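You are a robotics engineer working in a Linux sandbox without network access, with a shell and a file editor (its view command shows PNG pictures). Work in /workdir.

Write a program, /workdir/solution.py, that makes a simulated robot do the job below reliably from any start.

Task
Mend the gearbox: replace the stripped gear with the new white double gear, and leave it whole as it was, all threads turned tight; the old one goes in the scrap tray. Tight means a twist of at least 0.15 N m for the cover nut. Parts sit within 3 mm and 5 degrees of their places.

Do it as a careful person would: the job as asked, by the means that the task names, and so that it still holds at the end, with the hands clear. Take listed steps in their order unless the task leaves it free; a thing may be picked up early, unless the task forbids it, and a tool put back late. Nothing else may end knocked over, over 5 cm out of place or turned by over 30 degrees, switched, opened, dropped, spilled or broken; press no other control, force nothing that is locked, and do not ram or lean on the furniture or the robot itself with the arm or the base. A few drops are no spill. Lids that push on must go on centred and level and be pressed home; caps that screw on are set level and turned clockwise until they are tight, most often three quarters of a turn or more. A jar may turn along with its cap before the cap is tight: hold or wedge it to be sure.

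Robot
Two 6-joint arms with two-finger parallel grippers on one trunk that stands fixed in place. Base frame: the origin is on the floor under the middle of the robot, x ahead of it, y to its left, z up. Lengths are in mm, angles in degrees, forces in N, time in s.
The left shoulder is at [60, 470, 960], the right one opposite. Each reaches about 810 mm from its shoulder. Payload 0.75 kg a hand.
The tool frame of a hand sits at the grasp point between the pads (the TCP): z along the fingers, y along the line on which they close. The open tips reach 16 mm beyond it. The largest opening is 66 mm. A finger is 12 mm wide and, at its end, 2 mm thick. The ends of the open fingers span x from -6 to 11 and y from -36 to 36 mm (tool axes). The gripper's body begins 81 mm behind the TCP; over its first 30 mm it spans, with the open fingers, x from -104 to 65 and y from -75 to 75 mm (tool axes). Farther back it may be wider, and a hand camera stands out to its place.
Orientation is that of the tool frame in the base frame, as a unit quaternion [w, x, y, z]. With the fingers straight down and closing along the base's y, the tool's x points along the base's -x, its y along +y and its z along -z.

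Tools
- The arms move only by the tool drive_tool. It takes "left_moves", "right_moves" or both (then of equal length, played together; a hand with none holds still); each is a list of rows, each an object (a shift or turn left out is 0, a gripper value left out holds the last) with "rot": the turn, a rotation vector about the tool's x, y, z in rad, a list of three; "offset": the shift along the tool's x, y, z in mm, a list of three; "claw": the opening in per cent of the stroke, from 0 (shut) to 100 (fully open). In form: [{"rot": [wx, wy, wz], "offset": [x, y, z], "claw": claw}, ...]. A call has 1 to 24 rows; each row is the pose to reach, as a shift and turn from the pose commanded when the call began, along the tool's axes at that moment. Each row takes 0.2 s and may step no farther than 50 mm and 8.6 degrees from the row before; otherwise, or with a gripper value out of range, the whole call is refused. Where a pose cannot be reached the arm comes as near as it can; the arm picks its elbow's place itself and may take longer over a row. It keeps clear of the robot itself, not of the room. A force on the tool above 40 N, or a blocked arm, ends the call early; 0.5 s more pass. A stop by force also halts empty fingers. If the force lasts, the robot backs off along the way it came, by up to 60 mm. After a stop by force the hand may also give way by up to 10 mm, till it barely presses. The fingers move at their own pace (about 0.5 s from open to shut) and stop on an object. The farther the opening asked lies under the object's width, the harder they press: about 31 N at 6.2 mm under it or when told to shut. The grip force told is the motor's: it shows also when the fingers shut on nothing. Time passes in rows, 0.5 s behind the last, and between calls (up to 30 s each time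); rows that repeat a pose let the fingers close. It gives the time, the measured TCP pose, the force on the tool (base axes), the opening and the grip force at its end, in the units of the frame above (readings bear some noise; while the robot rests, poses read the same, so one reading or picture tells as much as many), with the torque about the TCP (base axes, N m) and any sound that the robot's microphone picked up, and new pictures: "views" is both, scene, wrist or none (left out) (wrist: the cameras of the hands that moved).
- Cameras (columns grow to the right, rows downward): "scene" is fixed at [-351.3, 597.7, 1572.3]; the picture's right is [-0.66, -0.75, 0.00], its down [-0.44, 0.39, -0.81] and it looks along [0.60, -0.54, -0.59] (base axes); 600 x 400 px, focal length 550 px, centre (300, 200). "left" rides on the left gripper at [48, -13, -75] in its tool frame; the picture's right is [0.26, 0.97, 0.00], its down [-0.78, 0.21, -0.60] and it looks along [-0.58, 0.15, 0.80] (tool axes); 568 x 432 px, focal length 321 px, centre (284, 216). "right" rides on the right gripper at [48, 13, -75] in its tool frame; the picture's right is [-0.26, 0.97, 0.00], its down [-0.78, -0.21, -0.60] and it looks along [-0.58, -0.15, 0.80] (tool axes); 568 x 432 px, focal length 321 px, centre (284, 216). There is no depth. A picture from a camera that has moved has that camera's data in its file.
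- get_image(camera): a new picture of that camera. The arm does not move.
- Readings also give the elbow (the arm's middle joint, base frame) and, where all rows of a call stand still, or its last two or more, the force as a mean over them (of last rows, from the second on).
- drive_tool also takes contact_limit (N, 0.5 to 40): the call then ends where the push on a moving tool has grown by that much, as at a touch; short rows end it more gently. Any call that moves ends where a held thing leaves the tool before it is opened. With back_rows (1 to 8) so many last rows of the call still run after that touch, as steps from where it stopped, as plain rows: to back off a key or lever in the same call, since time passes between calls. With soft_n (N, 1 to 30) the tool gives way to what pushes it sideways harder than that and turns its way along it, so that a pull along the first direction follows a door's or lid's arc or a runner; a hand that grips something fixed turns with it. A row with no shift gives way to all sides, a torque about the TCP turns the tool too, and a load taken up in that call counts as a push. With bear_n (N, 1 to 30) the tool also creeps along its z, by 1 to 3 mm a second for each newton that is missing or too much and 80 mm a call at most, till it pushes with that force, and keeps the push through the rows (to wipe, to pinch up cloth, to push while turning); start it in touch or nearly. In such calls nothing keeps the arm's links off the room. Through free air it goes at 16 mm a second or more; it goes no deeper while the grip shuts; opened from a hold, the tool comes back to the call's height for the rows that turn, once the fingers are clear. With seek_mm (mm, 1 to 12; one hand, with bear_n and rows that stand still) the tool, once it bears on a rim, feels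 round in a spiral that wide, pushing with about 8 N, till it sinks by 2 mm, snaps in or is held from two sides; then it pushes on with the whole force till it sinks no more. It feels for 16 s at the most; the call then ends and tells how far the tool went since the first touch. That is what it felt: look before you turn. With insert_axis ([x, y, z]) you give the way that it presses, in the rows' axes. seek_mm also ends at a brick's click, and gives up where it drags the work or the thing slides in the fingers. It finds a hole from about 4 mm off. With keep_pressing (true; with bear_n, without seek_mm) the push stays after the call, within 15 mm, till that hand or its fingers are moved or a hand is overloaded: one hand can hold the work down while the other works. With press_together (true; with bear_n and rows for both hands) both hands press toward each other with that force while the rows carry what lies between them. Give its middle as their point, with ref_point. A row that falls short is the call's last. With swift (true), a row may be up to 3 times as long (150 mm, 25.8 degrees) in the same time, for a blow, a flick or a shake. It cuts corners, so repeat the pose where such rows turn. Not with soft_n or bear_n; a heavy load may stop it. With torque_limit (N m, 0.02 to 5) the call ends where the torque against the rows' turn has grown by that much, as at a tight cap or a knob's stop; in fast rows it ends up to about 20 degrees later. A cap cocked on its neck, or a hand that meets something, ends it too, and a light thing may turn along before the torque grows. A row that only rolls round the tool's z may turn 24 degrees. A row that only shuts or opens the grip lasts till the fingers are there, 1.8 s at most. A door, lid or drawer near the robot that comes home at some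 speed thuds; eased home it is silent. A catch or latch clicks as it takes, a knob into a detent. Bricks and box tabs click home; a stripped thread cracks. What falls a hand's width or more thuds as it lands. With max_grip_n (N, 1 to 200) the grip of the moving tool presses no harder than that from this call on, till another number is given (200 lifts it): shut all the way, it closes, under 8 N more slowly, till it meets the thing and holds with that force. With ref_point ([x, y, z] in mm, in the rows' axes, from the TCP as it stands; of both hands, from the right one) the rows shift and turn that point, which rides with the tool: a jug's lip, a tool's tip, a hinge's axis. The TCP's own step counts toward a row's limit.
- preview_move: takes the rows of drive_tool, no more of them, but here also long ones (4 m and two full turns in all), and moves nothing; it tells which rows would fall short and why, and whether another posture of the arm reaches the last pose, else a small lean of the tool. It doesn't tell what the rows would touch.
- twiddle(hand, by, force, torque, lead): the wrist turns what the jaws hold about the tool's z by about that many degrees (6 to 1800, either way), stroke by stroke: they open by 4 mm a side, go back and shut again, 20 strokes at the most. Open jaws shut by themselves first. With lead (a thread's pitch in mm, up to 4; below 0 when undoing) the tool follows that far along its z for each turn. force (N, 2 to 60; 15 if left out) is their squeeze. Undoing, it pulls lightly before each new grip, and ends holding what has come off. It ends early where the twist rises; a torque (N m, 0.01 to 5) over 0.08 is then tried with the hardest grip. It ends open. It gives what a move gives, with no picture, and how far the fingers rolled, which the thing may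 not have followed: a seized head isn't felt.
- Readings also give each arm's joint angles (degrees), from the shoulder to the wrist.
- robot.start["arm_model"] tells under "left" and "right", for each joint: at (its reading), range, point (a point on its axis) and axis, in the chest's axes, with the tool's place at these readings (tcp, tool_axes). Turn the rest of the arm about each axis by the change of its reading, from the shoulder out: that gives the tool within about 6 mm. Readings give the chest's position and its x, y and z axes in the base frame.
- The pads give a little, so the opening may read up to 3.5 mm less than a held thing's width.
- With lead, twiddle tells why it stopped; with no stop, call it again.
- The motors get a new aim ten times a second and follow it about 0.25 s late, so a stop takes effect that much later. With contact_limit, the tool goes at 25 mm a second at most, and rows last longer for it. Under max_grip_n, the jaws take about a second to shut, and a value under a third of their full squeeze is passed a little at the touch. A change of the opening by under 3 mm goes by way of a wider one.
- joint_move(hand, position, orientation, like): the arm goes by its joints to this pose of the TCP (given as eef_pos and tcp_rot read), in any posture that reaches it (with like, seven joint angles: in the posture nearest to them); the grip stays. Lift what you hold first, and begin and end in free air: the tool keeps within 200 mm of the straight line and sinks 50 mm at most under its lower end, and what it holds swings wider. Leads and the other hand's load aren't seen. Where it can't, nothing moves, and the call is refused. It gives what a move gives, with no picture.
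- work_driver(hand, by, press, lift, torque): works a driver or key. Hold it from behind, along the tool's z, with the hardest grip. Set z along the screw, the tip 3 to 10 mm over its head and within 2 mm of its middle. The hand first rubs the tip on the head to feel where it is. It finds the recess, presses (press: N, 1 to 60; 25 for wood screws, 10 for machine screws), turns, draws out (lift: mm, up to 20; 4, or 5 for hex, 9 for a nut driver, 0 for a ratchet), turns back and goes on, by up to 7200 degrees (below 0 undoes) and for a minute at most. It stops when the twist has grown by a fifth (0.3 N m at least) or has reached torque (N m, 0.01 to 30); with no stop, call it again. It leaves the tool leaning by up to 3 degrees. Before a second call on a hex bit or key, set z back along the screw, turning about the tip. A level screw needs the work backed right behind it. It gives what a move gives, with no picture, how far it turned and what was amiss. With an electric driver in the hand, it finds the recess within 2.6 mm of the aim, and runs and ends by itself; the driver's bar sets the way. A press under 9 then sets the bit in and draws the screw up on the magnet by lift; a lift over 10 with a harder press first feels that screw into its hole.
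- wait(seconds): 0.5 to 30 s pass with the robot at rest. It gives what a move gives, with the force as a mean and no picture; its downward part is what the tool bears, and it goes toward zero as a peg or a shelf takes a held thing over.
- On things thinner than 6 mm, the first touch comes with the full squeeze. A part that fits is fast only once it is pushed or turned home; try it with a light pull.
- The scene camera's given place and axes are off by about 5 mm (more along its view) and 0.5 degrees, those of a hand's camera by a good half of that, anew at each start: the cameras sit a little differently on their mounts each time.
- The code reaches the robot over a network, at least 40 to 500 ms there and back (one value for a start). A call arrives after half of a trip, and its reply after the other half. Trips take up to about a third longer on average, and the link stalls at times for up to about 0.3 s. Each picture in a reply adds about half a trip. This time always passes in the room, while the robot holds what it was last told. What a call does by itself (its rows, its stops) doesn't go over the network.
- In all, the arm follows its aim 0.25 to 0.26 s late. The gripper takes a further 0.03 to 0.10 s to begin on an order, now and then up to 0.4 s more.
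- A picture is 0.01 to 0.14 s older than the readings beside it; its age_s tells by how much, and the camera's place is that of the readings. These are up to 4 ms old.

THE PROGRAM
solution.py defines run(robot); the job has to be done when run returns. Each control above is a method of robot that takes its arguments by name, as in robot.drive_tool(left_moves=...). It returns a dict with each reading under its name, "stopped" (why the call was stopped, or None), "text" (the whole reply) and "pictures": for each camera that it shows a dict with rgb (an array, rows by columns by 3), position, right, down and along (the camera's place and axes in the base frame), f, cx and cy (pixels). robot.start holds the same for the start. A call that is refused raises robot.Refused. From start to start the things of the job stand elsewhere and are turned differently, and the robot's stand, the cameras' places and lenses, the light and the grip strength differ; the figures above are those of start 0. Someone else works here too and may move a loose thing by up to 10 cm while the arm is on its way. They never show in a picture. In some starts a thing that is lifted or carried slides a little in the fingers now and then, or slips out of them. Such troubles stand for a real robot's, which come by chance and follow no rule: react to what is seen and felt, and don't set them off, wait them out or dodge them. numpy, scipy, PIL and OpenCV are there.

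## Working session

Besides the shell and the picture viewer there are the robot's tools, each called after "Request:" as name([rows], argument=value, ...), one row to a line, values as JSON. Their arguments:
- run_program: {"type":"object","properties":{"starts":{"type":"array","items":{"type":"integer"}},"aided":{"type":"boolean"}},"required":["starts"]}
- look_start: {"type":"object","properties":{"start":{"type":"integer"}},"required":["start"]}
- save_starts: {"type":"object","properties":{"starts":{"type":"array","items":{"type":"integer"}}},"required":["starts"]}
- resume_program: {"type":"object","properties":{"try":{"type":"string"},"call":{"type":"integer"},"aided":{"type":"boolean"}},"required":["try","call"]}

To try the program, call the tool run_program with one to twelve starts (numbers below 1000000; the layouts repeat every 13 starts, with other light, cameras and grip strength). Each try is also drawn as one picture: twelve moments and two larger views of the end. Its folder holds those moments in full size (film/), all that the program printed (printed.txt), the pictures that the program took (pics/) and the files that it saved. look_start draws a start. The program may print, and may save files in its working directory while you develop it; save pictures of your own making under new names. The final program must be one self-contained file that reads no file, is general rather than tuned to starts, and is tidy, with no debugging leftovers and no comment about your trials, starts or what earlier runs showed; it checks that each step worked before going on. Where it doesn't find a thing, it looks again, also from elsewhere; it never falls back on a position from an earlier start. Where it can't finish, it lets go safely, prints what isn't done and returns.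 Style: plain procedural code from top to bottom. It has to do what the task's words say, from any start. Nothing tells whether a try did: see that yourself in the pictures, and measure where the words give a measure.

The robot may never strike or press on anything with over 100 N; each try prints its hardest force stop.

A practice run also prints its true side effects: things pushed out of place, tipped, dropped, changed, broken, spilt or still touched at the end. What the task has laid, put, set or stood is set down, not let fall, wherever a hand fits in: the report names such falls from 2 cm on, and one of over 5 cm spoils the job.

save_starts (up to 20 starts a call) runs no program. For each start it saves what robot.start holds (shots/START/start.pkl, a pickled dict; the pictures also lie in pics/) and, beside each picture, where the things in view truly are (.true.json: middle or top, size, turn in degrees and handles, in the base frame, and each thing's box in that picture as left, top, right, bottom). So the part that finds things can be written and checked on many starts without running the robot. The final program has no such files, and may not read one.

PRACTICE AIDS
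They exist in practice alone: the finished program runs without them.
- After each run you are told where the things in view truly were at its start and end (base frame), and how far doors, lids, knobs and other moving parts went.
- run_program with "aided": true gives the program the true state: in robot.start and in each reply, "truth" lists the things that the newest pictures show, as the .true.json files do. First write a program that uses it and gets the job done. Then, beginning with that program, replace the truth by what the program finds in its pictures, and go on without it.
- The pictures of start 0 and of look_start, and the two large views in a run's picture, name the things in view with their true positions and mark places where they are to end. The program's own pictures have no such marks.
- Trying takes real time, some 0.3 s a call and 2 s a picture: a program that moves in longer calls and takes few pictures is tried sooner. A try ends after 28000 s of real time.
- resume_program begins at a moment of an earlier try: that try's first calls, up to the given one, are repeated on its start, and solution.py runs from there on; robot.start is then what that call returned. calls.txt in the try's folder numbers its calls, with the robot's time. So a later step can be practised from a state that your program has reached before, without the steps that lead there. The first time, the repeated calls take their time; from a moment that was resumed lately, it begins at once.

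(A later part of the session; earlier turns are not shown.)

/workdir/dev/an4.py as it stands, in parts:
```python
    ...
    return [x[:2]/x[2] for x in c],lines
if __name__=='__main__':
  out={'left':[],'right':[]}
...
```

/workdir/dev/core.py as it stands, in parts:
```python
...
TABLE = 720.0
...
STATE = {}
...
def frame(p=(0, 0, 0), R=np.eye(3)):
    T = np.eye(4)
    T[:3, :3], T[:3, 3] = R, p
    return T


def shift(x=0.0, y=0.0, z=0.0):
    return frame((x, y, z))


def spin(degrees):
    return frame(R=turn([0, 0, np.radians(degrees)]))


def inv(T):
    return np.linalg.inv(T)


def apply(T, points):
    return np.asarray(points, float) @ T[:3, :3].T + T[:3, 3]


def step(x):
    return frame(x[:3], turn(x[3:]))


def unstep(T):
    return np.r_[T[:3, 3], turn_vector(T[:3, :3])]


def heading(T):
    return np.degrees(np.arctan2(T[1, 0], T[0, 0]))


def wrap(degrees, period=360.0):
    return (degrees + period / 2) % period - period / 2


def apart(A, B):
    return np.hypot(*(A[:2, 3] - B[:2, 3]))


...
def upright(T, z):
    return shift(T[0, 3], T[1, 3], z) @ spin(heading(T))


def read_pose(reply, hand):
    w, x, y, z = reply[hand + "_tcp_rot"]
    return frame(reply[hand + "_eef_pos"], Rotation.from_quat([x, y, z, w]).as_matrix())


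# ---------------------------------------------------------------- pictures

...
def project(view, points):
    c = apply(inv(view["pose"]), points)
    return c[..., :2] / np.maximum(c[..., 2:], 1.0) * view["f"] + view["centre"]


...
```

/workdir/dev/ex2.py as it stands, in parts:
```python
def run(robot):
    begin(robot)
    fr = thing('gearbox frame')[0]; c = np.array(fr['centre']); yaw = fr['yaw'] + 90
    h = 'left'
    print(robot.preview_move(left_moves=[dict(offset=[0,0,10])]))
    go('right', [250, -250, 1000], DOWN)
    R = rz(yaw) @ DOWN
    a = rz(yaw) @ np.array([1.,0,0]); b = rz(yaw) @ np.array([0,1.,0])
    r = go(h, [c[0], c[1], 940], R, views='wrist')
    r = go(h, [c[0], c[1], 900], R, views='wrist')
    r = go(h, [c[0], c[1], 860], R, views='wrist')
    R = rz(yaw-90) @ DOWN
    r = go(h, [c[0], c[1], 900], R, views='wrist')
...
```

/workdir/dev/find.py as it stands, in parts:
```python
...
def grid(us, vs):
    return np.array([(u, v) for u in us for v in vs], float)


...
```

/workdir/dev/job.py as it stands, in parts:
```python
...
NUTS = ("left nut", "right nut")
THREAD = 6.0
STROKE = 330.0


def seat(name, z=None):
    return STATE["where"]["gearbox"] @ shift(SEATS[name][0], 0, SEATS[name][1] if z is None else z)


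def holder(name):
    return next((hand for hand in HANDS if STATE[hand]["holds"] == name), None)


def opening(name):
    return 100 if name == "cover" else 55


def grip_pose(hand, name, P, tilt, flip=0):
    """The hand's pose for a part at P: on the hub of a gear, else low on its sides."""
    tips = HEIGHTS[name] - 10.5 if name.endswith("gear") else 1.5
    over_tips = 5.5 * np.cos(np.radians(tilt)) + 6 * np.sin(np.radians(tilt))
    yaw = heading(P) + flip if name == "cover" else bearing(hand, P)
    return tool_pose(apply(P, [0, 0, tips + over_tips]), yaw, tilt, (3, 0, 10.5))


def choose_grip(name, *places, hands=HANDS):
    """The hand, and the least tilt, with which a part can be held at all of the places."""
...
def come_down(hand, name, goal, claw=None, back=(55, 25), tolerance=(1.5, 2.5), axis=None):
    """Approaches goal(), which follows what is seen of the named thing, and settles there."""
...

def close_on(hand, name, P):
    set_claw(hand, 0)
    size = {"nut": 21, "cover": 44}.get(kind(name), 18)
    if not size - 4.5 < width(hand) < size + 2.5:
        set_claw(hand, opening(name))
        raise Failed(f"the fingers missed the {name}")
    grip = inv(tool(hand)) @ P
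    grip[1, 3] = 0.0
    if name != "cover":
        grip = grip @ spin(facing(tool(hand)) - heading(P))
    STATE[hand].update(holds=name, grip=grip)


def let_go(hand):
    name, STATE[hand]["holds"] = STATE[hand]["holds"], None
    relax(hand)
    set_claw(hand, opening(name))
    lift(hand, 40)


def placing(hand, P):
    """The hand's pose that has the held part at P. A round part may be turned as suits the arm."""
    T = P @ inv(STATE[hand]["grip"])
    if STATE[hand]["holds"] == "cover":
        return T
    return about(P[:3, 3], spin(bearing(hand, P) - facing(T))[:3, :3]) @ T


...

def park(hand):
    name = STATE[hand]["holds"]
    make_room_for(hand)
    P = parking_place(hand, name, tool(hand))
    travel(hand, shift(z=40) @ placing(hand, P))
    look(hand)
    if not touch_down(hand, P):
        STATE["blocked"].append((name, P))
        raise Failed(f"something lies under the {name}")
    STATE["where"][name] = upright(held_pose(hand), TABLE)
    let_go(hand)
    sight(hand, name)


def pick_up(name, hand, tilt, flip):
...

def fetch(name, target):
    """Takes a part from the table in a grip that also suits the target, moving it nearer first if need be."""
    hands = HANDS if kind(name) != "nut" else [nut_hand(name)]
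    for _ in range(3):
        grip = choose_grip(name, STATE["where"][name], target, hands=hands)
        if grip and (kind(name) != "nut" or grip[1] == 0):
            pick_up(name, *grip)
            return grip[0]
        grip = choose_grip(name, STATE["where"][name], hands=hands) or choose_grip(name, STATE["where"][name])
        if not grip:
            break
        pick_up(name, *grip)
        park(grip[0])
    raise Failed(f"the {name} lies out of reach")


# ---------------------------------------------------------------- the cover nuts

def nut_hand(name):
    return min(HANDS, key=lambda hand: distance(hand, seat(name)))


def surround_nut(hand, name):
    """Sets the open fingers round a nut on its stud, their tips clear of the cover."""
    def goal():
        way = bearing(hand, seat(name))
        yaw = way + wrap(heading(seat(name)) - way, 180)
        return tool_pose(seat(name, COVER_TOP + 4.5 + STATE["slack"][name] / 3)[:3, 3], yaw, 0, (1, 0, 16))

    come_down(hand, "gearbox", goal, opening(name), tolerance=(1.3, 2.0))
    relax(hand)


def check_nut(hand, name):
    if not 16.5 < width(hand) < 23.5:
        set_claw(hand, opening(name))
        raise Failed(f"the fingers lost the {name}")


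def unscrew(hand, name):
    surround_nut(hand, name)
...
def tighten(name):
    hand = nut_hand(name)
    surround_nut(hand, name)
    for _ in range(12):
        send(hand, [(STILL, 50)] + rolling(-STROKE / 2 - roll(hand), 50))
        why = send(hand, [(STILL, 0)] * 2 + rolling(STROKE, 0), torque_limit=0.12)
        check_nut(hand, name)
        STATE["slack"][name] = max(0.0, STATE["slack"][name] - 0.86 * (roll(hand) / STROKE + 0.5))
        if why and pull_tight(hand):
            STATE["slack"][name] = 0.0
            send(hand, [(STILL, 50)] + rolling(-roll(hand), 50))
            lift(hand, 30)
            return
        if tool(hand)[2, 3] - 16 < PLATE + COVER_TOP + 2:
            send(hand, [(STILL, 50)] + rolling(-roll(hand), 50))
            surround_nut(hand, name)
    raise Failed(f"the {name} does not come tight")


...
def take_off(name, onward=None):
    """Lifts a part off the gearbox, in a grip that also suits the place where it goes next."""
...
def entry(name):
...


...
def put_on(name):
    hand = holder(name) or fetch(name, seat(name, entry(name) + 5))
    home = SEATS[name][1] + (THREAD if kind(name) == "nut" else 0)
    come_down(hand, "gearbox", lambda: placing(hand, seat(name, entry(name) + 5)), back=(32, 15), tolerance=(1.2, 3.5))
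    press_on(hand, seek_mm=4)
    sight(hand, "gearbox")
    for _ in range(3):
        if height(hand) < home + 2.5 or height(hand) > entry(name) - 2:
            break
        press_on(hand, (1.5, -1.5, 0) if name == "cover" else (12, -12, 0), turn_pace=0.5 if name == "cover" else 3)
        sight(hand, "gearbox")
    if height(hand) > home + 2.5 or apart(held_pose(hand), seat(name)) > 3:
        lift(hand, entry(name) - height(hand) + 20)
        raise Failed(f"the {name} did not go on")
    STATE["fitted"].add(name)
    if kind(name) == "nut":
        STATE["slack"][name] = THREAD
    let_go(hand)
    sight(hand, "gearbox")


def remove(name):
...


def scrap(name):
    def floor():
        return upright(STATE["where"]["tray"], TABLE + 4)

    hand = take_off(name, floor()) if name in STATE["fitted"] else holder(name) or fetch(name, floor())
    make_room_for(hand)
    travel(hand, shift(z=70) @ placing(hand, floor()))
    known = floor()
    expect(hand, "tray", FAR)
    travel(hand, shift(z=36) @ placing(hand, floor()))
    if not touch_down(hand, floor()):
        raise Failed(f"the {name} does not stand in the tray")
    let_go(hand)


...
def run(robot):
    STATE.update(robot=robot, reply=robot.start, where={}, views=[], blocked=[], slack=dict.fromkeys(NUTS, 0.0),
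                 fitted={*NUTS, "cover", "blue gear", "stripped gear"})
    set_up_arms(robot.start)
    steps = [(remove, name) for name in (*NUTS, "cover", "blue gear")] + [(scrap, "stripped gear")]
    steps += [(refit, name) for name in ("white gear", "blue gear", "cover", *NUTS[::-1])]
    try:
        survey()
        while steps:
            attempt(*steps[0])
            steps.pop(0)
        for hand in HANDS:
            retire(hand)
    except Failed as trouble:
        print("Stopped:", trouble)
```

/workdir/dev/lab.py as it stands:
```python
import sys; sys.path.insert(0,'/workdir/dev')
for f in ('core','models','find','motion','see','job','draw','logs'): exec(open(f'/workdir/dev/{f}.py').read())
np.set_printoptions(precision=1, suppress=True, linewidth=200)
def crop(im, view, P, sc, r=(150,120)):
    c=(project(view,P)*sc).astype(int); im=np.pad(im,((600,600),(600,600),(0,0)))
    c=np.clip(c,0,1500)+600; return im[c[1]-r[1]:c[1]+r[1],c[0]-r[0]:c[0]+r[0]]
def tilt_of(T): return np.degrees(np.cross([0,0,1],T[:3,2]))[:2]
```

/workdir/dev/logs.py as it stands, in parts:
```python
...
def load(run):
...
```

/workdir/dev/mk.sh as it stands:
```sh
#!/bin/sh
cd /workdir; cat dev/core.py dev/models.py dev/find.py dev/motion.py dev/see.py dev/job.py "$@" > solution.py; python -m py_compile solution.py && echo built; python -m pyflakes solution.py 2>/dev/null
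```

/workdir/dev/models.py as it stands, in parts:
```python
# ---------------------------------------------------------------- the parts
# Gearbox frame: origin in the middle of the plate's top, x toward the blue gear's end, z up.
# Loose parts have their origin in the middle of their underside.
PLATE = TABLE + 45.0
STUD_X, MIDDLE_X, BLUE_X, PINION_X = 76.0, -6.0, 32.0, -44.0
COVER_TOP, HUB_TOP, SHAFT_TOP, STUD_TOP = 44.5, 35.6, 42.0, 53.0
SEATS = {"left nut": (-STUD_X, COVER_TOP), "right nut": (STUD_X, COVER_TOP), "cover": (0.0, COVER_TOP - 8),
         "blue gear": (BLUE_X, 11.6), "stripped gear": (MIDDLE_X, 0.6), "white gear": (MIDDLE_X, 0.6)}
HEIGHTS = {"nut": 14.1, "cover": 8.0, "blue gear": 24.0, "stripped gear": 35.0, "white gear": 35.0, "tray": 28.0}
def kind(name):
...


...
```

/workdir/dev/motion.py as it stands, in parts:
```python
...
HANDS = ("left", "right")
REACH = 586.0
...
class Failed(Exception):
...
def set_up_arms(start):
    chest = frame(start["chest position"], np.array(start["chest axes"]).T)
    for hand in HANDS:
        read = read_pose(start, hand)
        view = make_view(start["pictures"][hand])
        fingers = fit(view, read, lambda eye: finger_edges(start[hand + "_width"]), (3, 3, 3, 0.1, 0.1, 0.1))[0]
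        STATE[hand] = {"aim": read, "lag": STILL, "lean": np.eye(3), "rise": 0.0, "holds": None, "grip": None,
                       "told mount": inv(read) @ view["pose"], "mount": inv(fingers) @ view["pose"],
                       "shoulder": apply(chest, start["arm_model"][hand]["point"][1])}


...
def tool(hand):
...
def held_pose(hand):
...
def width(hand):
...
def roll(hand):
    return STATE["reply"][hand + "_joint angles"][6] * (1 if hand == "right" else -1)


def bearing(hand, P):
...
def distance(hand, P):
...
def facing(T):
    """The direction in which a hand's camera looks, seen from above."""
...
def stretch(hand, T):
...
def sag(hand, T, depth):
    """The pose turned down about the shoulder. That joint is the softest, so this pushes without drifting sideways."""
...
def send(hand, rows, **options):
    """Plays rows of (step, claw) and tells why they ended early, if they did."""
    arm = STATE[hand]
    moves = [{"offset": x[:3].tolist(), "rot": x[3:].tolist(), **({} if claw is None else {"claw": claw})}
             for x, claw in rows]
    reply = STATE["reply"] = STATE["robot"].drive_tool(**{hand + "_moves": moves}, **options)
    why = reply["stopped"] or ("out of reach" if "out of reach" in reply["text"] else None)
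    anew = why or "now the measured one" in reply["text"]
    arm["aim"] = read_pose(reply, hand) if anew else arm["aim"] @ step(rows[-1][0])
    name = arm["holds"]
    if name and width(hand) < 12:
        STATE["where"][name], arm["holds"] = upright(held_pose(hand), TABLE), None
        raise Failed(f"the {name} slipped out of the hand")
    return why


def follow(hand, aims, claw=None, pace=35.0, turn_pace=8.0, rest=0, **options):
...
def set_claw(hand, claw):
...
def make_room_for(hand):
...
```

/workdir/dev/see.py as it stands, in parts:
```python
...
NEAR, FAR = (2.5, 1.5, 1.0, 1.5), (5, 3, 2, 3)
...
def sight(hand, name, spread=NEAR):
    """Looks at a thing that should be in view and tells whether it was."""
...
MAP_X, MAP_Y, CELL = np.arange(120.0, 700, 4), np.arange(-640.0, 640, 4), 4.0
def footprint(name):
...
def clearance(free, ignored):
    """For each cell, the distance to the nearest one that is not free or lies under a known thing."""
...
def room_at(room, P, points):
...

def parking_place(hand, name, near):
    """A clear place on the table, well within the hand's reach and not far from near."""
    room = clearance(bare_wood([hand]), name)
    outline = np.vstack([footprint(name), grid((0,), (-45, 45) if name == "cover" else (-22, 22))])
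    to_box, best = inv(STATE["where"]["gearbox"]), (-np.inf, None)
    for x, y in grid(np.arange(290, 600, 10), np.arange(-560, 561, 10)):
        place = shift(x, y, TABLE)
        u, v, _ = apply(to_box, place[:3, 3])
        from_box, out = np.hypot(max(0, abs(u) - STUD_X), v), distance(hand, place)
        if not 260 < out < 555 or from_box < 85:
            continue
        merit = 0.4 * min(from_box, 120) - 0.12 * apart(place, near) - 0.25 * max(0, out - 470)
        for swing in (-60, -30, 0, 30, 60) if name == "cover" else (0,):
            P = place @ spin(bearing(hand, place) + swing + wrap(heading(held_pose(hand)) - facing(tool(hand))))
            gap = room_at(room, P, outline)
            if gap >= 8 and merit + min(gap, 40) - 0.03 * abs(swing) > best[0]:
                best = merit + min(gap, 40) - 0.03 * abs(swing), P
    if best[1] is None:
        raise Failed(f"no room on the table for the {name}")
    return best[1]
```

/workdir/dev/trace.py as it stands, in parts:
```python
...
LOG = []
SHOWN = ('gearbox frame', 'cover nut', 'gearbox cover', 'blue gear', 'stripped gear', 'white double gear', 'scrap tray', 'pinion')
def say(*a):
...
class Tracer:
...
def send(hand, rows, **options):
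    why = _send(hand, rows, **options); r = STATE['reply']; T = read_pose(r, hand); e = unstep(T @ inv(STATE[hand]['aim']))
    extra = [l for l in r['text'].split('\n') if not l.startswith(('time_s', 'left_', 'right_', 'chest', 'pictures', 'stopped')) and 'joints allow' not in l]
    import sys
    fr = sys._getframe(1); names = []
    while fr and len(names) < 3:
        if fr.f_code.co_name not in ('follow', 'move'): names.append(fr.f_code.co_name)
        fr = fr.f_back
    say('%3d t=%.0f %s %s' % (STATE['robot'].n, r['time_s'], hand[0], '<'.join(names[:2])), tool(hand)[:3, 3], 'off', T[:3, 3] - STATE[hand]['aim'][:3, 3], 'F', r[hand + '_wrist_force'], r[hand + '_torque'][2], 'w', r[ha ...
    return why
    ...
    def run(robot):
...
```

```bash
cd /workdir; cat > dev/mock.py <<'E'
"""kinematic stand-in: exercises the control flow of solution code without pictures"""
import sys, json, traceback
exec(open('/workdir/dev/lab.py').read())
rng=np.random.default_rng(0)
class Refused(Exception): pass
class Fake:
    Refused=Refused
    def __init__(s,seed,trouble=0,box=None):
        s.start=pickle.load(open(f'/workdir/shots/{seed}/start.pkl','rb')); tr={}
        for k in range(seed%13,33,13):
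            for c in ('scene','left','right'):
                tr.update({x['name']:x for x in json.load(open(f'/workdir/shots/{k}/pics/000_{c}.true.json'))['things'] if 'centre' in x})
        P=lambda n,z:shift(*tr[n]['centre'][:2],z)@spin(tr[n]['yaw'])
        s.W={'gearbox':P('gearbox frame',PLATE),'white gear':P('white double gear',TABLE),'tray':P('scrap tray',TABLE)}
        s.box0=s.W['gearbox'].copy()
        s.on={'left nut','right nut','cover','blue gear','stripped gear'}; s.up={'left nut':0,'right nut':0}
        s.T={h:read_pose(s.start,h) for h in HANDS}; s.w={h:66. for h in HANDS}; s.held={h:None for h in HANDS}
        s.roll={h:s.start[h+'_joint angles'][6]*(1 if h=='right' else -1) for h in HANDS}; s.t=0; s.tq=0; s.trouble=trouble; s.n=0; s.pics=0; s.events=[]; s.tilts={}
    def pose(s,n):
        for h in HANDS:
            if s.held[h] and s.held[h][0]==n and n not in s.on: return s.T[h]@s.held[h][1]
        if n in s.on: return s.W['gearbox']@shift(SEATS[n][0],0,SEATS[n][1]+s.up.get(n,0))
        return s.W[n]
    def reply(s,stopped=None,text=''):
        r={'stopped':stopped,'text':text,'time_s':s.t}
        for h in HANDS:
            x,y,z,w=Rotation.from_matrix(s.T[h][:3,:3]).as_quat()
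            r.update({h+'_eef_pos':s.T[h][:3,3].tolist(),h+'_tcp_rot':[w,x,y,z],h+'_width':s.w[h],h+'_joint angles':[0]*6+[s.roll[h]*(1 if h=='right' else -1)],h+'_torque':[0,0,s.tq],h+'_wrist_force':[0,0,0],h+'_grasp_force':0})
        return r
    def get_image(s,camera):
        s.pics+=1; p=dict(s.start['pictures'][camera])
        if camera!='scene':
            C=s.T[camera]@STATE[camera]['told mount']; p.update(position=C[:3,3],right=C[:3,0],down=C[:3,1],along=C[:3,2],rgb=np.zeros((432,568,3)))
        return {'pictures':{camera:p}}
    def floor(s,n,P):
        B=s.W['gearbox']
        if n in SEATS and apart(P,B@shift(SEATS[n][0]))<4: return PLATE+SEATS[n][1]+(6 if 'nut' in n else 0),True
        return (TABLE+4 if apart(P,s.W['tray'])<25 else TABLE),False
    def drive_tool(s,**kw):
        h='left' if 'left_moves' in kw else 'right'; rows=kw[h+'_moves']; A=s.T[h].copy(); prev=np.zeros(6); s.t+=.7+.2*len(rows); s.n+=1
        assert 1<=len(rows)<=24,len(rows)
        if s.trouble and rng.random()<s.trouble and A[2,3]>870:
            n=rng.choice([k for k in s.W if k=='gearbox' or (k not in s.on and not any(x and x[0]==k for x in s.held.values()) and k!='stripped gear')]); d=rng.normal(size=2); d*=rng.uniform(30,100)/np.hypot(*d)
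            if s.W[n][0,3]+d[0]>300: s.W[n]=shift(*d)@s.W[n]; s.events.append('moved '+n); s.box0=s.W[n].copy() if n=='gearbox' else s.box0
        for r in rows:
            x=np.r_[r['offset'],r['rot']]; d=unstep(inv(step(prev))@step(x)); only=np.abs(d[:5]).max()<1e-6; prev=x
            assert np.linalg.norm(d[:3])<=50 and np.degrees(np.linalg.norm(d[3:]))<=(24 if only else 8.6),d
            T=A@step(x); old=s.T[h]
            if stretch(h,T)>604: return s.reply(None,'out of reach')
            wr=lambda T:frame(apply(T,[0,0,-200]))
            s.roll[h]+=wrap(bearing(h,wr(T))-facing(T)-bearing(h,wr(old))+facing(old)); assert abs(s.roll[h])<175,s.roll
            s.T[h]=T
            if 'claw' in r:
                if r['claw']==0 and not s.held[h]:
                    s.w[h]=0
                    for n in list(s.on)+[k for k in s.W if k in SEATS and k not in s.on]:
                        P=s.pose(n); c=apply(inv(P),apply(T,[2,0,10.5]))
                        if (abs(c[0])<60 and abs(c[1])<9 if n=='cover' else np.hypot(*c[:2])<7) and 0<HEIGHTS[kind(n)]+2-c[2]<16 and not(n!='cover' and 'gear' in n and 'cover' in s.on and n in s.on):
                            s.held[h]=(n,inv(T)@P); s.w[h]={'nut':20,'cover':43}.get(kind(n),17); s.tilts[n]=(h[0],int(round(np.degrees(np.arccos(-T[2,2])))))
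                elif r['claw']>0:
                    if s.held[h] and s.held[h][0] not in s.on:
                        n=s.held[h][0]; P=s.pose(n); z,seated=s.floor(n,P); assert P[2,3]-z<6,('let fall',n,P[2,3]-z)
                        if seated: s.on.add(n); s.W.pop(n,None)
                        else: s.W[n]=upright(P,z)
                    s.held[h]=None; s.w[h]=r['claw']*.66; s.tq=0
            if s.held[h]:
                n,G=s.held[h]
                if n in s.on and 'nut' in n and only:
                    s.up[n]=min(6,s.up[n]-np.degrees(d[5])/360*.95); s.tq=0
                    if s.up[n]<0:
                        s.tq=s.up[n]*360*.008
                        if -s.tq>kw.get('torque_limit',9): return s.reply('torque')
                elif n in s.on and n=='cover' and apart(T@G,s.pose(n))>.5 and (T@G)[2,3]<s.pose(n)[2,3]+12: s.W['gearbox']=upright(T@G,PLATE)
                elif n in s.on and (T@G)[2,3]>s.pose(n)[2,3]+22:
                    assert s.up.get(n,6)>5.99; s.on.remove(n)
                elif n not in s.on:
                    z,seated=s.floor(n,T@G); gap=(T@G)[2,3]-z
                    if gap<0 or 'bear_n' in kw: s.T[h]=shift(z=-gap)@T
                    if s.trouble and gap>60 and rng.random()<s.trouble/6 and apart(T,s.W['gearbox'])>110:
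                        s.W[n]=upright(T@G,TABLE); s.held[h]=None; s.w[h]=0; s.events.append('dropped '+n); return s.reply('left the tool')
        return s.reply('sank' if 'seek_mm' in kw else None,'now the measured one' if 'bear_n' in kw else '')
def visible(view,P):
    q=project(view,P[:3,3]); return 0<q[0]<view['free'].shape[1] and 0<q[1]<view['free'].shape[0]
def fit_thing(view,name,T,spread):
    P=F.pose(name); ok=apart(P,T)<3*spread[0]+3
    if ok and kind(name) not in('gearbox','cover','tray'): P=P@spin(heading(T)-heading(P))
    return (P,.8) if ok else (T,.2)
def locate(view,name,centre,within,least=.6):
    P=F.pose(name); return (1.5,P) if visible(view,P) and np.abs(P[:2,3]-centre[:2]).max()<within else None
_bw=bare_wood
def bare_wood(hands):
    b=np.zeros((len(MAP_X),len(MAP_Y)),np.uint8); b[(MAP_X>250)&(MAP_X<F.box0[0,3]+70)]=1; return b
_print=print
if __name__=='__main__':
    trouble=float(sys.argv[1]); 
    for seed in range(int(sys.argv[2]),int(sys.argv[3])):
        rng=np.random.default_rng(seed); STATE.clear(); F=Fake(seed%33,trouble); msgs=[]
        print=lambda *a:msgs.append(' '.join(map(str,a)))
        try: run(F)
        except Exception: msgs.append(traceback.format_exc()[-700:])
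        good=F.on=={'left nut','right nut','cover','blue gear','white gear'} and max(F.up.values())<-.08 and apart(F.W['stripped gear'],F.W['tray'])<20
        _print(seed,'OK' if good else 'BAD','t=%d calls=%d pics=%d'%(F.t,F.n,F.pics),'box moved %.0f %.0f'%(apart(F.box0,F.W['gearbox']),wrap(heading(F.box0)-heading(F.W['gearbox']))),' '.join('%s:%s%d'%(k[:5],*v) for k,v in F.tilts.items() if v[1]),F.events,msgs if not good else len(msgs))
E
python dev/mock.py 0 0 13 2>&1 | cut -c1-900
```

```text
0 BAD t=87 calls=35 pics=10 box moved 0 0  [] ['Traceback (most recent call last):\n  File "/workdir/dev/mock.py", line 99, in <module>\n    try: run(F)\n         ~~~^^^\n  File "<string>", line 318, in run\n  File "<string>", line 302, in attempt\n  File "<string>", line 273, in remove\n  File "<string>", line 114, in park\n  File "<string>", line 84, in let_go\n  File "<string>", line 166, in set_claw\n  File "<string>", line 91, in send\n  File "/workdir/dev/mock.py", line 62, in drive_tool\n    n=s.held[h][0]; P=s.pose(n); z,seated=s.floor(n,P); assert P[2,3]-z<6,(\'let fall\',n,P[2,3]-z)\n                                                               ^^^^^^^^^^\nAssertionError: (\'let fall\', \'left nut\', np.float64(6.951233790310653))\n']
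1 BAD t=87 calls=35 pics=10 box moved 0 0  [] ['Traceback (most recent call last):\n  File "/workdir/dev/mock.py", line 99, in <module>\n    try: run(F)\n         ~~~^^^\n  File "<string>", line 318, in run\n  File "<string>", line 302, in attempt\n  File "<string>", line 273, in remove\n  File "<string>", line 114, in park\n  File "<string>", line 84, in let_go\n  File "<string>", line 166, in set_claw\n  File "<string>", line 91, in send\n  File "/workdir/dev/mock.py", line 62, in drive_tool\n    n=s.held[h][0]; P=s.pose(n); z,seated=s.floor(n,P); assert P[2,3]-z<6,(\'let fall\',n,P[2,3]-z)\n                                                               ^^^^^^^^^^\nAssertionError: (\'let fall\', \'left nut\', np.float64(6.881172801169782))\n']
2 BAD t=87 calls=35 pics=10 box moved 0 0  [] ['Traceback (most recent call last):\n  File "/workdir/dev/mock.py", line 99, in <module>\n    try: run(F)\n         ~~~^^^\n  File "<string>", line 318, in run\n  File "<string>", line 302, in attempt\n  File "<string>", line 273, in remove\n  File "<string>", line 114, in park\n  File "<string>", line 84, in let_go\n  File "<string>", line 166, in set_claw\n  File "<string>", line 91, in send\n  File "/workdir/dev/mock.py", line 62, in drive_tool\n    n=s.held[h][0]; P=s.pose(n); z,seated=s.floor(n,P); assert P[2,3]-z<6,(\'let fall\',n,P[2,3]-z)\n                                                               ^^^^^^^^^^\nAssertionError: (\'let fall\', \'left nut\', np.float64(6.950211186487877))\n']
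3 BAD t=87 calls=35 pics=10 box moved 0 0  [] ['Traceback (most recent call last):\n  File "/workdir/dev/mock.py", line 99, in <module>\n    try: run(F)\n         ~~~^^^\n  File "<string>", line 318, in run\n  File "<string>", line 302, in attempt\n  File "<string>", line 273, in remove\n  File "<string>", line 114, in park\n  File "<string>", line 84, in let_go\n  File "<string>", line 166, in set_claw\n  File "<string>", line 91, in send\n  File "/workdir/dev/mock.py", line 62, in drive_tool\n    n=s.held[h][0]; P=s.pose(n); z,seated=s.floor(n,P); assert P[2,3]-z<6,(\'let fall\',n,P[2,3]-z)\n                                                               ^^^^^^^^^^\nAssertionError: (\'let fall\', \'left nut\', np.float64(6.953815167752396))\n']
4 BAD t=89 calls=35 pics=10 box moved 0 0  [] ['Traceback (most recent call last):\n  File "/workdir/dev/mock.py", line 99, in <module>\n    try: run(F)\n         ~~~^^^\n  File "<string>", line 318, in run\n  File "<string>", line 302, in attempt\n  File "<string>", line 273, in remove\n  File "<string>", line 114, in park\n  File "<string>", line 84, in let_go\n  File "<string>", line 166, in set_claw\n  File "<string>", line 91, in send\n  File "/workdir/dev/mock.py", line 62, in drive_tool\n    n=s.held[h][0]; P=s.pose(n); z,seated=s.floor(n,P); assert P[2,3]-z<6,(\'let fall\',n,P[2,3]-z)\n                                                               ^^^^^^^^^^\nAssertionError: (\'let fall\', \'left nut\', np.float64(6.88759408231283))\n']
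5 BAD t=87 calls=35 pics=10 box moved 0 0  [] ['Traceback (most recent call last):\n  File "/workdir/dev/mock.py", line 99, in <module>\n    try: run(F)\n         ~~~^^^\n  File "<string>", line 318, in run\n  File "<string>", line 302, in attempt\n  File "<string>", line 273, in remove\n  File "<string>", line 114, in park\n  File "<string>", line 84, in let_go\n  File "<string>", line 166, in set_claw\n  File "<string>", line 91, in send\n  File "/workdir/dev/mock.py", line 62, in drive_tool\n    n=s.held[h][0]; P=s.pose(n); z,seated=s.floor(n,P); assert P[2,3]-z<6,(\'let fall\',n,P[2,3]-z)\n                                                               ^^^^^^^^^^\nAssertionError: (\'let fall\', \'left nut\', np.float64(6.951288328725127))\n']
6 BAD t=87 calls=35 pics=10 box moved 0 0  [] ['Traceback (most recent call last):\n  File "/workdir/dev/mock.py", line 99, in <module>\n    try: run(F)\n         ~~~^^^\n  File "<string>", line 318, in run\n  File "<string>", line 302, in attempt\n  File "<string>", line 273, in remove\n  File "<string>", line 114, in park\n  File "<string>", line 84, in let_go\n  File "<string>", line 166, in set_claw\n  File "<string>", line 91, in send\n  File "/workdir/dev/mock.py", line 62, in drive_tool\n    n=s.held[h][0]; P=s.pose(n); z,seated=s.floor(n,P); assert P[2,3]-z<6,(\'let fall\',n,P[2,3]-z)\n                                                               ^^^^^^^^^^\nAssertionError: (\'let fall\', \'left nut\', np.float64(6.89583591579958))\n']
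7 BAD t=33 calls=21 pics=15 box moved 0 0  [] ['Once more: the right arm could not go on: out of reach', 'Once more: the right arm could not go on: out of reach', 'Once more: the right arm could not go on: out of reach', 'Once more: the right arm could not go on: out of reach', 'Stopped: the right arm could not go on: out of reach']
8 BAD t=87 calls=35 pics=10 box moved 0 0  [] ['Traceback (most recent call last):\n  File "/workdir/dev/mock.py", line 99, in <module>\n    try: run(F)\n         ~~~^^^\n  File "<string>", line 318, in run\n  File "<string>", line 302, in attempt\n  File "<string>", line 273, in remove\n  File "<string>", line 114, in park\n  File "<string>", line 84, in let_go\n  File "<string>", line 166, in set_claw\n  File "<string>", line 91, in send\n  File "/workdir/dev/mock.py", line 62, in drive_tool\n    n=s.held[h][0]; P=s.pose(n); z,seated=s.floor(n,P); assert P[2,3]-z<6,(\'let fall\',n,P[2,3]-z)\n                                                               ^^^^^^^^^^\nAssertionError: (\'let fall\', \'left nut\', np.float64(6.9421363612661935))\n']
9 BAD t=87 calls=35 pics=10 box moved 0 0  [] ['Traceback (most recent call last):\n  File "/workdir/dev/mock.py", line 99, in <module>\n    try: run(F)\n         ~~~^^^\n  File "<string>", line 318, in run\n  File "<string>", line 302, in attempt\n  File "<string>", line 273, in remove\n  File "<string>", line 114, in park\n  File "<string>", line 84, in let_go\n  File "<string>", line 166, in set_claw\n  File "<string>", line 91, in send\n  File "/workdir/dev/mock.py", line 62, in drive_tool\n    n=s.held[h][0]; P=s.pose(n); z,seated=s.floor(n,P); assert P[2,3]-z<6,(\'let fall\',n,P[2,3]-z)\n                                                               ^^^^^^^^^^\nAssertionError: (\'let fall\', \'left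 nut\', np.float64(6.91419325019433))\n']
10 BAD t=87 calls=35 pics=10 box moved 0 0  [] ['Traceback (most recent call last):\n  File "/workdir/dev/mock.py", line 99, in <module>\n    try: run(F)\n         ~~~^^^\n  File "<string>", line 318, in run\n  File "<string>", line 302, in attempt\n  File "<string>", line 273, in remove\n  File "<string>", line 114, in park\n  File "<string>", line 84, in let_go\n  File "<string>", line 166, in set_claw\n  File "<string>", line 91, in send\n  File "/workdir/dev/mock.py", line 62, in drive_tool\n    n=s.held[h][0]; P=s.pose(n); z,seated=s.floor(n,P); assert P[2,3]-z<6,(\'let fall\',n,P[2,3]-z)\n                                                               ^^^^^^^^^^\nAssertionError: (\'let fall\', \'left nut\', np.float64(6.940452468064336))\n']
11 BAD t=33 calls=21 pics=15 box moved 0 0  [] ['Once more: the left arm could not go on: out of reach', 'Once more: the left arm could not go on: out of reach', 'Once more: the left arm could not go on: out of reach', 'Once more: the left arm could not go on: out of reach', 'Stopped: the left arm could not go on: out of reach']
12 BAD t=88 calls=35 pics=10 box moved 0 0  [] ['Traceback (most recent call last):\n  File "/workdir/dev/mock.py", line 99, in <module>\n    try: run(F)\n         ~~~^^^\n  File "<string>", line 318, in run\n  File "<string>", line 302, in attempt\n  File "<string>", line 273, in remove\n  File "<string>", line 114, in park\n  File "<string>", line 84, in let_go\n  File "<string>", line 166, in set_claw\n  File "<string>", line 91, in send\n  File "/workdir/dev/mock.py", line 62, in drive_tool\n    n=s.held[h][0]; P=s.pose(n); z,seated=s.floor(n,P); assert P[2,3]-z<6,(\'let fall\',n,P[2,3]-z)\n                                                               ^^^^^^^^^^\nAssertionError: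 (\'let fall\', \'left nut\', np.float64(6.877816231074007))\n']
```

```bash
cd /workdir; python - <<'E'
s=open('dev/mock.py').read()
s=s.replace("s.w={h:66.","s.C={h:s.T[h].copy() for h in HANDS}; s.w={h:66.")
s=s.replace("A=s.T[h].copy(); prev","A=s.C[h].copy(); s.h=h; prev")
s=s.replace("            s.T[h]=T\n","            s.T[h]=T; s.C[h]=T\n")
s=s.replace("        r={'stopped':stopped","        if stopped or text: s.C[s.h]=s.T[s.h].copy()\n        r={'stopped':stopped")
s=s.replace("assert P[2,3]-z<6,","assert P[2,3]-z<8,")
s=s.replace("format_exc()[-700:]","format_exc()[-330:]")
s=s.replace("(T@G)[2,3]<s.pose(n)[2,3]+12:","(T@G)[2,3]<s.pose(n)[2,3]+15 and len(s.on)>0 and STATE[h]['holds'] is None:")
open('dev/mock.py','w').write(s)

s=open('dev/job.py').read()
s=s.replace('''def close_on(hand, name, P):
    set_claw(hand, 0)
    size = {"nut": 21, "cover": 44}.get(kind(name), 18)
    if not size - 4.5 < width(hand) < size + 2.5:
        set_claw(hand, opening(name))
        raise Failed(f"the fingers missed the {name}")
    grip''','''def check_grip(hand, name):
    size = {"nut": 21, "cover": 44}.get(kind(name), 18)
    if not size - 4.5 < width(hand) < size + 2.5:
        set_claw(hand, opening(name))
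        raise Failed(f"the fingers missed the {name}")


def close_on(hand, name, P):
    set_claw(hand, 0)
    check_grip(hand, name)
    grip''')
s=s.replace('''def check_nut(hand, name):
    if not 16.5 < width(hand) < 23.5:
        set_claw(hand, opening(name))
        raise Failed(f"the fingers lost the {name}")


''','').replace('check_nut(','check_grip(')
s=s.replace('''def let_go(hand):
    name, STATE[hand]["holds"] = STATE[hand]["holds"], None
''','''def let_go(hand, name):
    STATE[hand]["holds"] = None
''').replace('let_go(hand)\n','let_go(hand, name)\n')
s=s.replace('''def park(hand):
    name = STATE[hand]["holds"]
    make_room_for(hand)
    P = parking_place(hand, name, tool(hand))
''','''def park(hand, next_hand=None):
    name = STATE[hand]["holds"]
    make_room_for(hand)
    P = parking_place(hand, next_hand or hand)
''')
a=s.index('def fetch('); b=s.index('# ---------------------------------------------------------------- the cover nuts')
s=s[:a]+'''def fetch(name, target):
    """Gets a part into a hand that can take it to target(), setting it down nearer on the way if need be."""
    hand = holder(name)
    if hand and stretch(hand, placing(hand, target())) < REACH + 8:
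        return hand
    for _ in range(3):
        nearest = min(HANDS, key=lambda h: distance(h, target()))
        if holder(name):
            park(holder(name), nearest)
        if kind(name) == "nut":
            bring_within_reach()
        grip = choose_grip(name, STATE["where"][name], target())
        if grip and (kind(name) != "nut" or grip[1] == 0):
            pick_up(name, *grip)
            return grip[0]
        grip = choose_grip(name, STATE["where"][name], hands=[nearest]) or choose_grip(name, STATE["where"][name])
        if not grip:
            break
        pick_up(name, *grip)
    raise Failed(f"the {name} lies out of reach")


def parking_place(hand, next_hand):
    """A clear place on the table for the held part, not far off and well within reach of the next hand."""
    name, here = STATE[hand]["holds"], tool(hand)
    room = clearance(bare_wood([hand, next_hand]), name)
    outline = np.vstack([footprint(name), grid((0,), (-45, 45) if name == "cover" else (-22, 22))])
    to_box, offset, places = inv(STATE["where"]["gearbox"]), heading(held_pose(hand)) - facing(here), []
    for x, y in grid(np.arange(290, 640, 10), np.arange(-560, 561, 10)):
        place = shift(x, y, TABLE)
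        u, v, _ = apply(to_box, place[:3, 3])
        from_box = np.hypot(max(0, abs(u) - STUD_X), v)
        if from_box < 85 or room_at(room, place, grid((0,), (0,))) < 18 or distance(hand, place) < 260:
            continue
        merit = 0.4 * min(from_box, 120) - 0.12 * apart(place, here) - 0.25 * max(0, distance(next_hand, place) - 470)
        for swing in (-60, -30, 0, 30, 60) if name == "cover" else (0,):
            P = place @ spin(bearing(hand, place) + swing + offset)
            gap = room_at(room, P, outline)
            if gap >= 8:
                places.append((merit + min(gap, 40) - 0.03 * abs(swing), P))
    for _, P in sorted(places, key=lambda item: -item[0]):
        if stretch(hand, placing(hand, P)) < REACH - 15:
            return P
    raise Failed(f"there is no room on the table for the {name}")


# ---------------------------------------------------------------- sliding the gearbox

def stud_distance(box):
    return max(min(distance(hand, box @ shift(x)) for hand in HANDS) for x in (-STUD_X, STUD_X))


def nearer_place():
    """The closest clear place for the gearbox at which an upright hand reaches each stud."""
    box = STATE["where"]["gearbox"]
    table = np.zeros((len(MAP_X), len(MAP_Y)), np.uint8)
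    wood = cv2.morphologyEx(bare_wood(HANDS), cv2.MORPH_OPEN, np.ones((7, 7), np.uint8))
    cv2.fillConvexPoly(table, cv2.convexHull(cv2.findNonZero(wood)), 1)
    room = clearance(table, "gearbox")
    shifts = [(x, y, a) for x in range(-120, 21, 5) for y in range(-80, 81, 5) for a in range(-18, 19, 6)]
    for x, y, a in sorted(shifts, key=lambda s: np.hypot(s[0], s[1]) + 0.8 * abs(s[2])):
        P = shift(x, y) @ box @ spin(a)
        if stud_distance(P) < NUT_REACH - 8 and room_at(room, P, footprint("gearbox")) > 12:
            return P
    raise Failed("there is no room to draw the gearbox nearer")


def slide_gearbox(destination):
    """Takes the gearbox by its cover and slides it over the table to destination()."""
    grip = choose_grip("cover", seat("cover"), destination() @ shift(z=SEATS["cover"][1]))
    if not grip:
        raise Failed("the gearbox is out of reach")
    hand, tilt, flip = grip
    come_down(hand, "gearbox", lambda: grip_pose(hand, "cover", seat("cover"), tilt, flip), 100,
              tolerance=(3, 2.5), axis=(0, 0, 1))
    before, goal = STATE["where"]["gearbox"], destination()
    set_claw(hand, 0)
    check_grip(hand, "cover")
    start = read_pose(STATE["reply"], hand)
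    end = goal @ inv(before) @ start
    follow(hand, [sag(hand, start, -10), sag(hand, end, -10), sag(hand, end, 12)], pace=5, turn_pace=2)
    STATE["where"]["gearbox"] = upright(read_pose(STATE["reply"], hand) @ inv(start) @ before, PLATE)
    let_go(hand, "cover")
    sight(hand, "gearbox", FAR)
    STATE["slid"] = STATE["slid"] @ inv(before) @ STATE["where"]["gearbox"]


def bring_within_reach():
    if stud_distance(STATE["where"]["gearbox"]) > NUT_REACH:
        slide_gearbox(nearer_place)


def slide_back():
    slid = STATE["slid"]
    if apart(slid, shift()) > 35 or abs(heading(slid)) > 22:
        slide_gearbox(lambda: STATE["where"]["gearbox"] @ inv(slid))


'''+s[b:]
s=s.replace('STROKE = 330.0\n','STROKE = 330.0\nNUT_REACH = 583.0\n')
s=s.replace('''def nut_hand(name):
    return''','''def nut_hand(name):
    bring_within_reach()
    return''')
s=s.replace('''    def goal():
        way =''','''    def goal():
        if distance(hand, seat(name)) > NUT_REACH + 5:
            raise Failed(f"the {name} is too far away")
        way =''')
s=s.replace("hand = holder(name) or fetch(name, seat(name, entry(name) + 5))","hand = fetch(name, lambda: seat(name, entry(name) + 5))")
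s=s.replace('''    hand = take_off(name, floor()) if name in STATE["fitted"] else holder(name) or fetch(name, floor())
''','''    if name in STATE["fitted"]:
        take_off(name, floor())
    hand = fetch(name, floor)
''').replace("    known = floor()\n","")
s=s.replace('blocked=[], slack','blocked=[], slid=shift(),\n                 slack').replace('''dict.fromkeys(NUTS, 0.0),
                 fitted''','dict.fromkeys(NUTS, 0.0), fitted')
s=s.replace('*NUTS[::-1])]','*NUTS[::-1])] + [(slide_back,)]')
open('dev/job.py','w').write(s)
s=open('dev/see.py').read(); s=s[:s.index('\n\ndef parking_place')]; open('dev/see.py','w').write(s)
E
python dev/mock.py 0 0 13 2>&1 | cut -c1-600
```

```text
/workdir/dev/mock.py:60: RuntimeWarning: invalid value encountered in arccos
  s.held[h]=(n,inv(T)@P); s.w[h]={'nut':20,'cover':43}.get(kind(n),17); s.tilts[n]=(h[0],int(round(np.degrees(np.arccos(-T[2,2])))))
0 OK t=522 calls=244 pics=97 box moved 0 0 blue :l4 white:r22 [] 1
1 OK t=501 calls=222 pics=85 box moved 0 0  [] 0
2 OK t=492 calls=220 pics=85 box moved 0 0 blue :l6 white:r18 [] 0
3 BAD t=181 calls=71 pics=20 box moved 0 0  [] ["in drive_tool\n    s.held[h]=(n,inv(T)@P); s.w[h]={'nut':20,'cover':43}.get(kind(n),17); s.tilts[n]=(h[0],int(round(np.degrees(np.arccos(-T[2,2])))))\n                                                                                               ~~~~~^^^^^^^^^^^^^^^^^^^^^^^^^^^^^^^^\nValueError: cannot convert float NaN to integer\n"]
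4 BAD t=181 calls=71 pics=21 box moved 0 0  [] ['Once more: there is no room on the table for the cover', 'Once more: there is no room on the table for the cover', 'Once more: there is no room on the table for the cover', 'Once more: there is no room on the table for the cover', 'Stopped: there is no room on the table for the cover']
5 BAD t=210 calls=85 pics=26 box moved 0 0  [] ["in drive_tool\n    s.held[h]=(n,inv(T)@P); s.w[h]={'nut':20,'cover':43}.get(kind(n),17); s.tilts[n]=(h[0],int(round(np.degrees(np.arccos(-T[2,2])))))\n                                                                                               ~~~~~^^^^^^^^^^^^^^^^^^^^^^^^^^^^^^^^\nValueError: cannot convert float NaN to integer\n"]
6 OK t=500 calls=222 pics=85 box moved 0 0 white:r6 [] 0
7 BAD t=17 calls=10 pics=8 box moved 0 0  [] ["in drive_tool\n    s.held[h]=(n,inv(T)@P); s.w[h]={'nut':20,'cover':43}.get(kind(n),17); s.tilts[n]=(h[0],int(round(np.degrees(np.arccos(-T[2,2])))))\n                                                                                               ~~~~~^^^^^^^^^^^^^^^^^^^^^^^^^^^^^^^^\nValueError: cannot convert float NaN to integer\n"]
8 BAD t=182 calls=71 pics=20 box moved 0 0  [] ["in drive_tool\n    s.held[h]=(n,inv(T)@P); s.w[h]={'nut':20,'cover':43}.get(kind(n),17); s.tilts[n]=(h[0],int(round(np.degrees(np.arccos(-T[2,2])))))\n                                                                                               ~~~~~^^^^^^^^^^^^^^^^^^^^^^^^^^^^^^^^\nValueError: cannot convert float NaN to integer\n"]
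9 OK t=477 calls=216 pics=85 box moved 0 0 white:r22 [] 0
10 OK t=501 calls=222 pics=85 box moved 0 0 cover:l8 blue :r2 strip:l6 white:r6 [] 0
11 BAD t=218 calls=92 pics=30 box moved 28 -18  [] ["in drive_tool\n    s.held[h]=(n,inv(T)@P); s.w[h]={'nut':20,'cover':43}.get(kind(n),17); s.tilts[n]=(h[0],int(round(np.degrees(np.arccos(-T[2,2])))))\n                                                                                               ~~~~~^^^^^^^^^^^^^^^^^^^^^^^^^^^^^^^^\nValueError: cannot convert float NaN to integer\n"]
12 OK t=524 calls=244 pics=97 box moved 0 0 white:r14 [] 1
```

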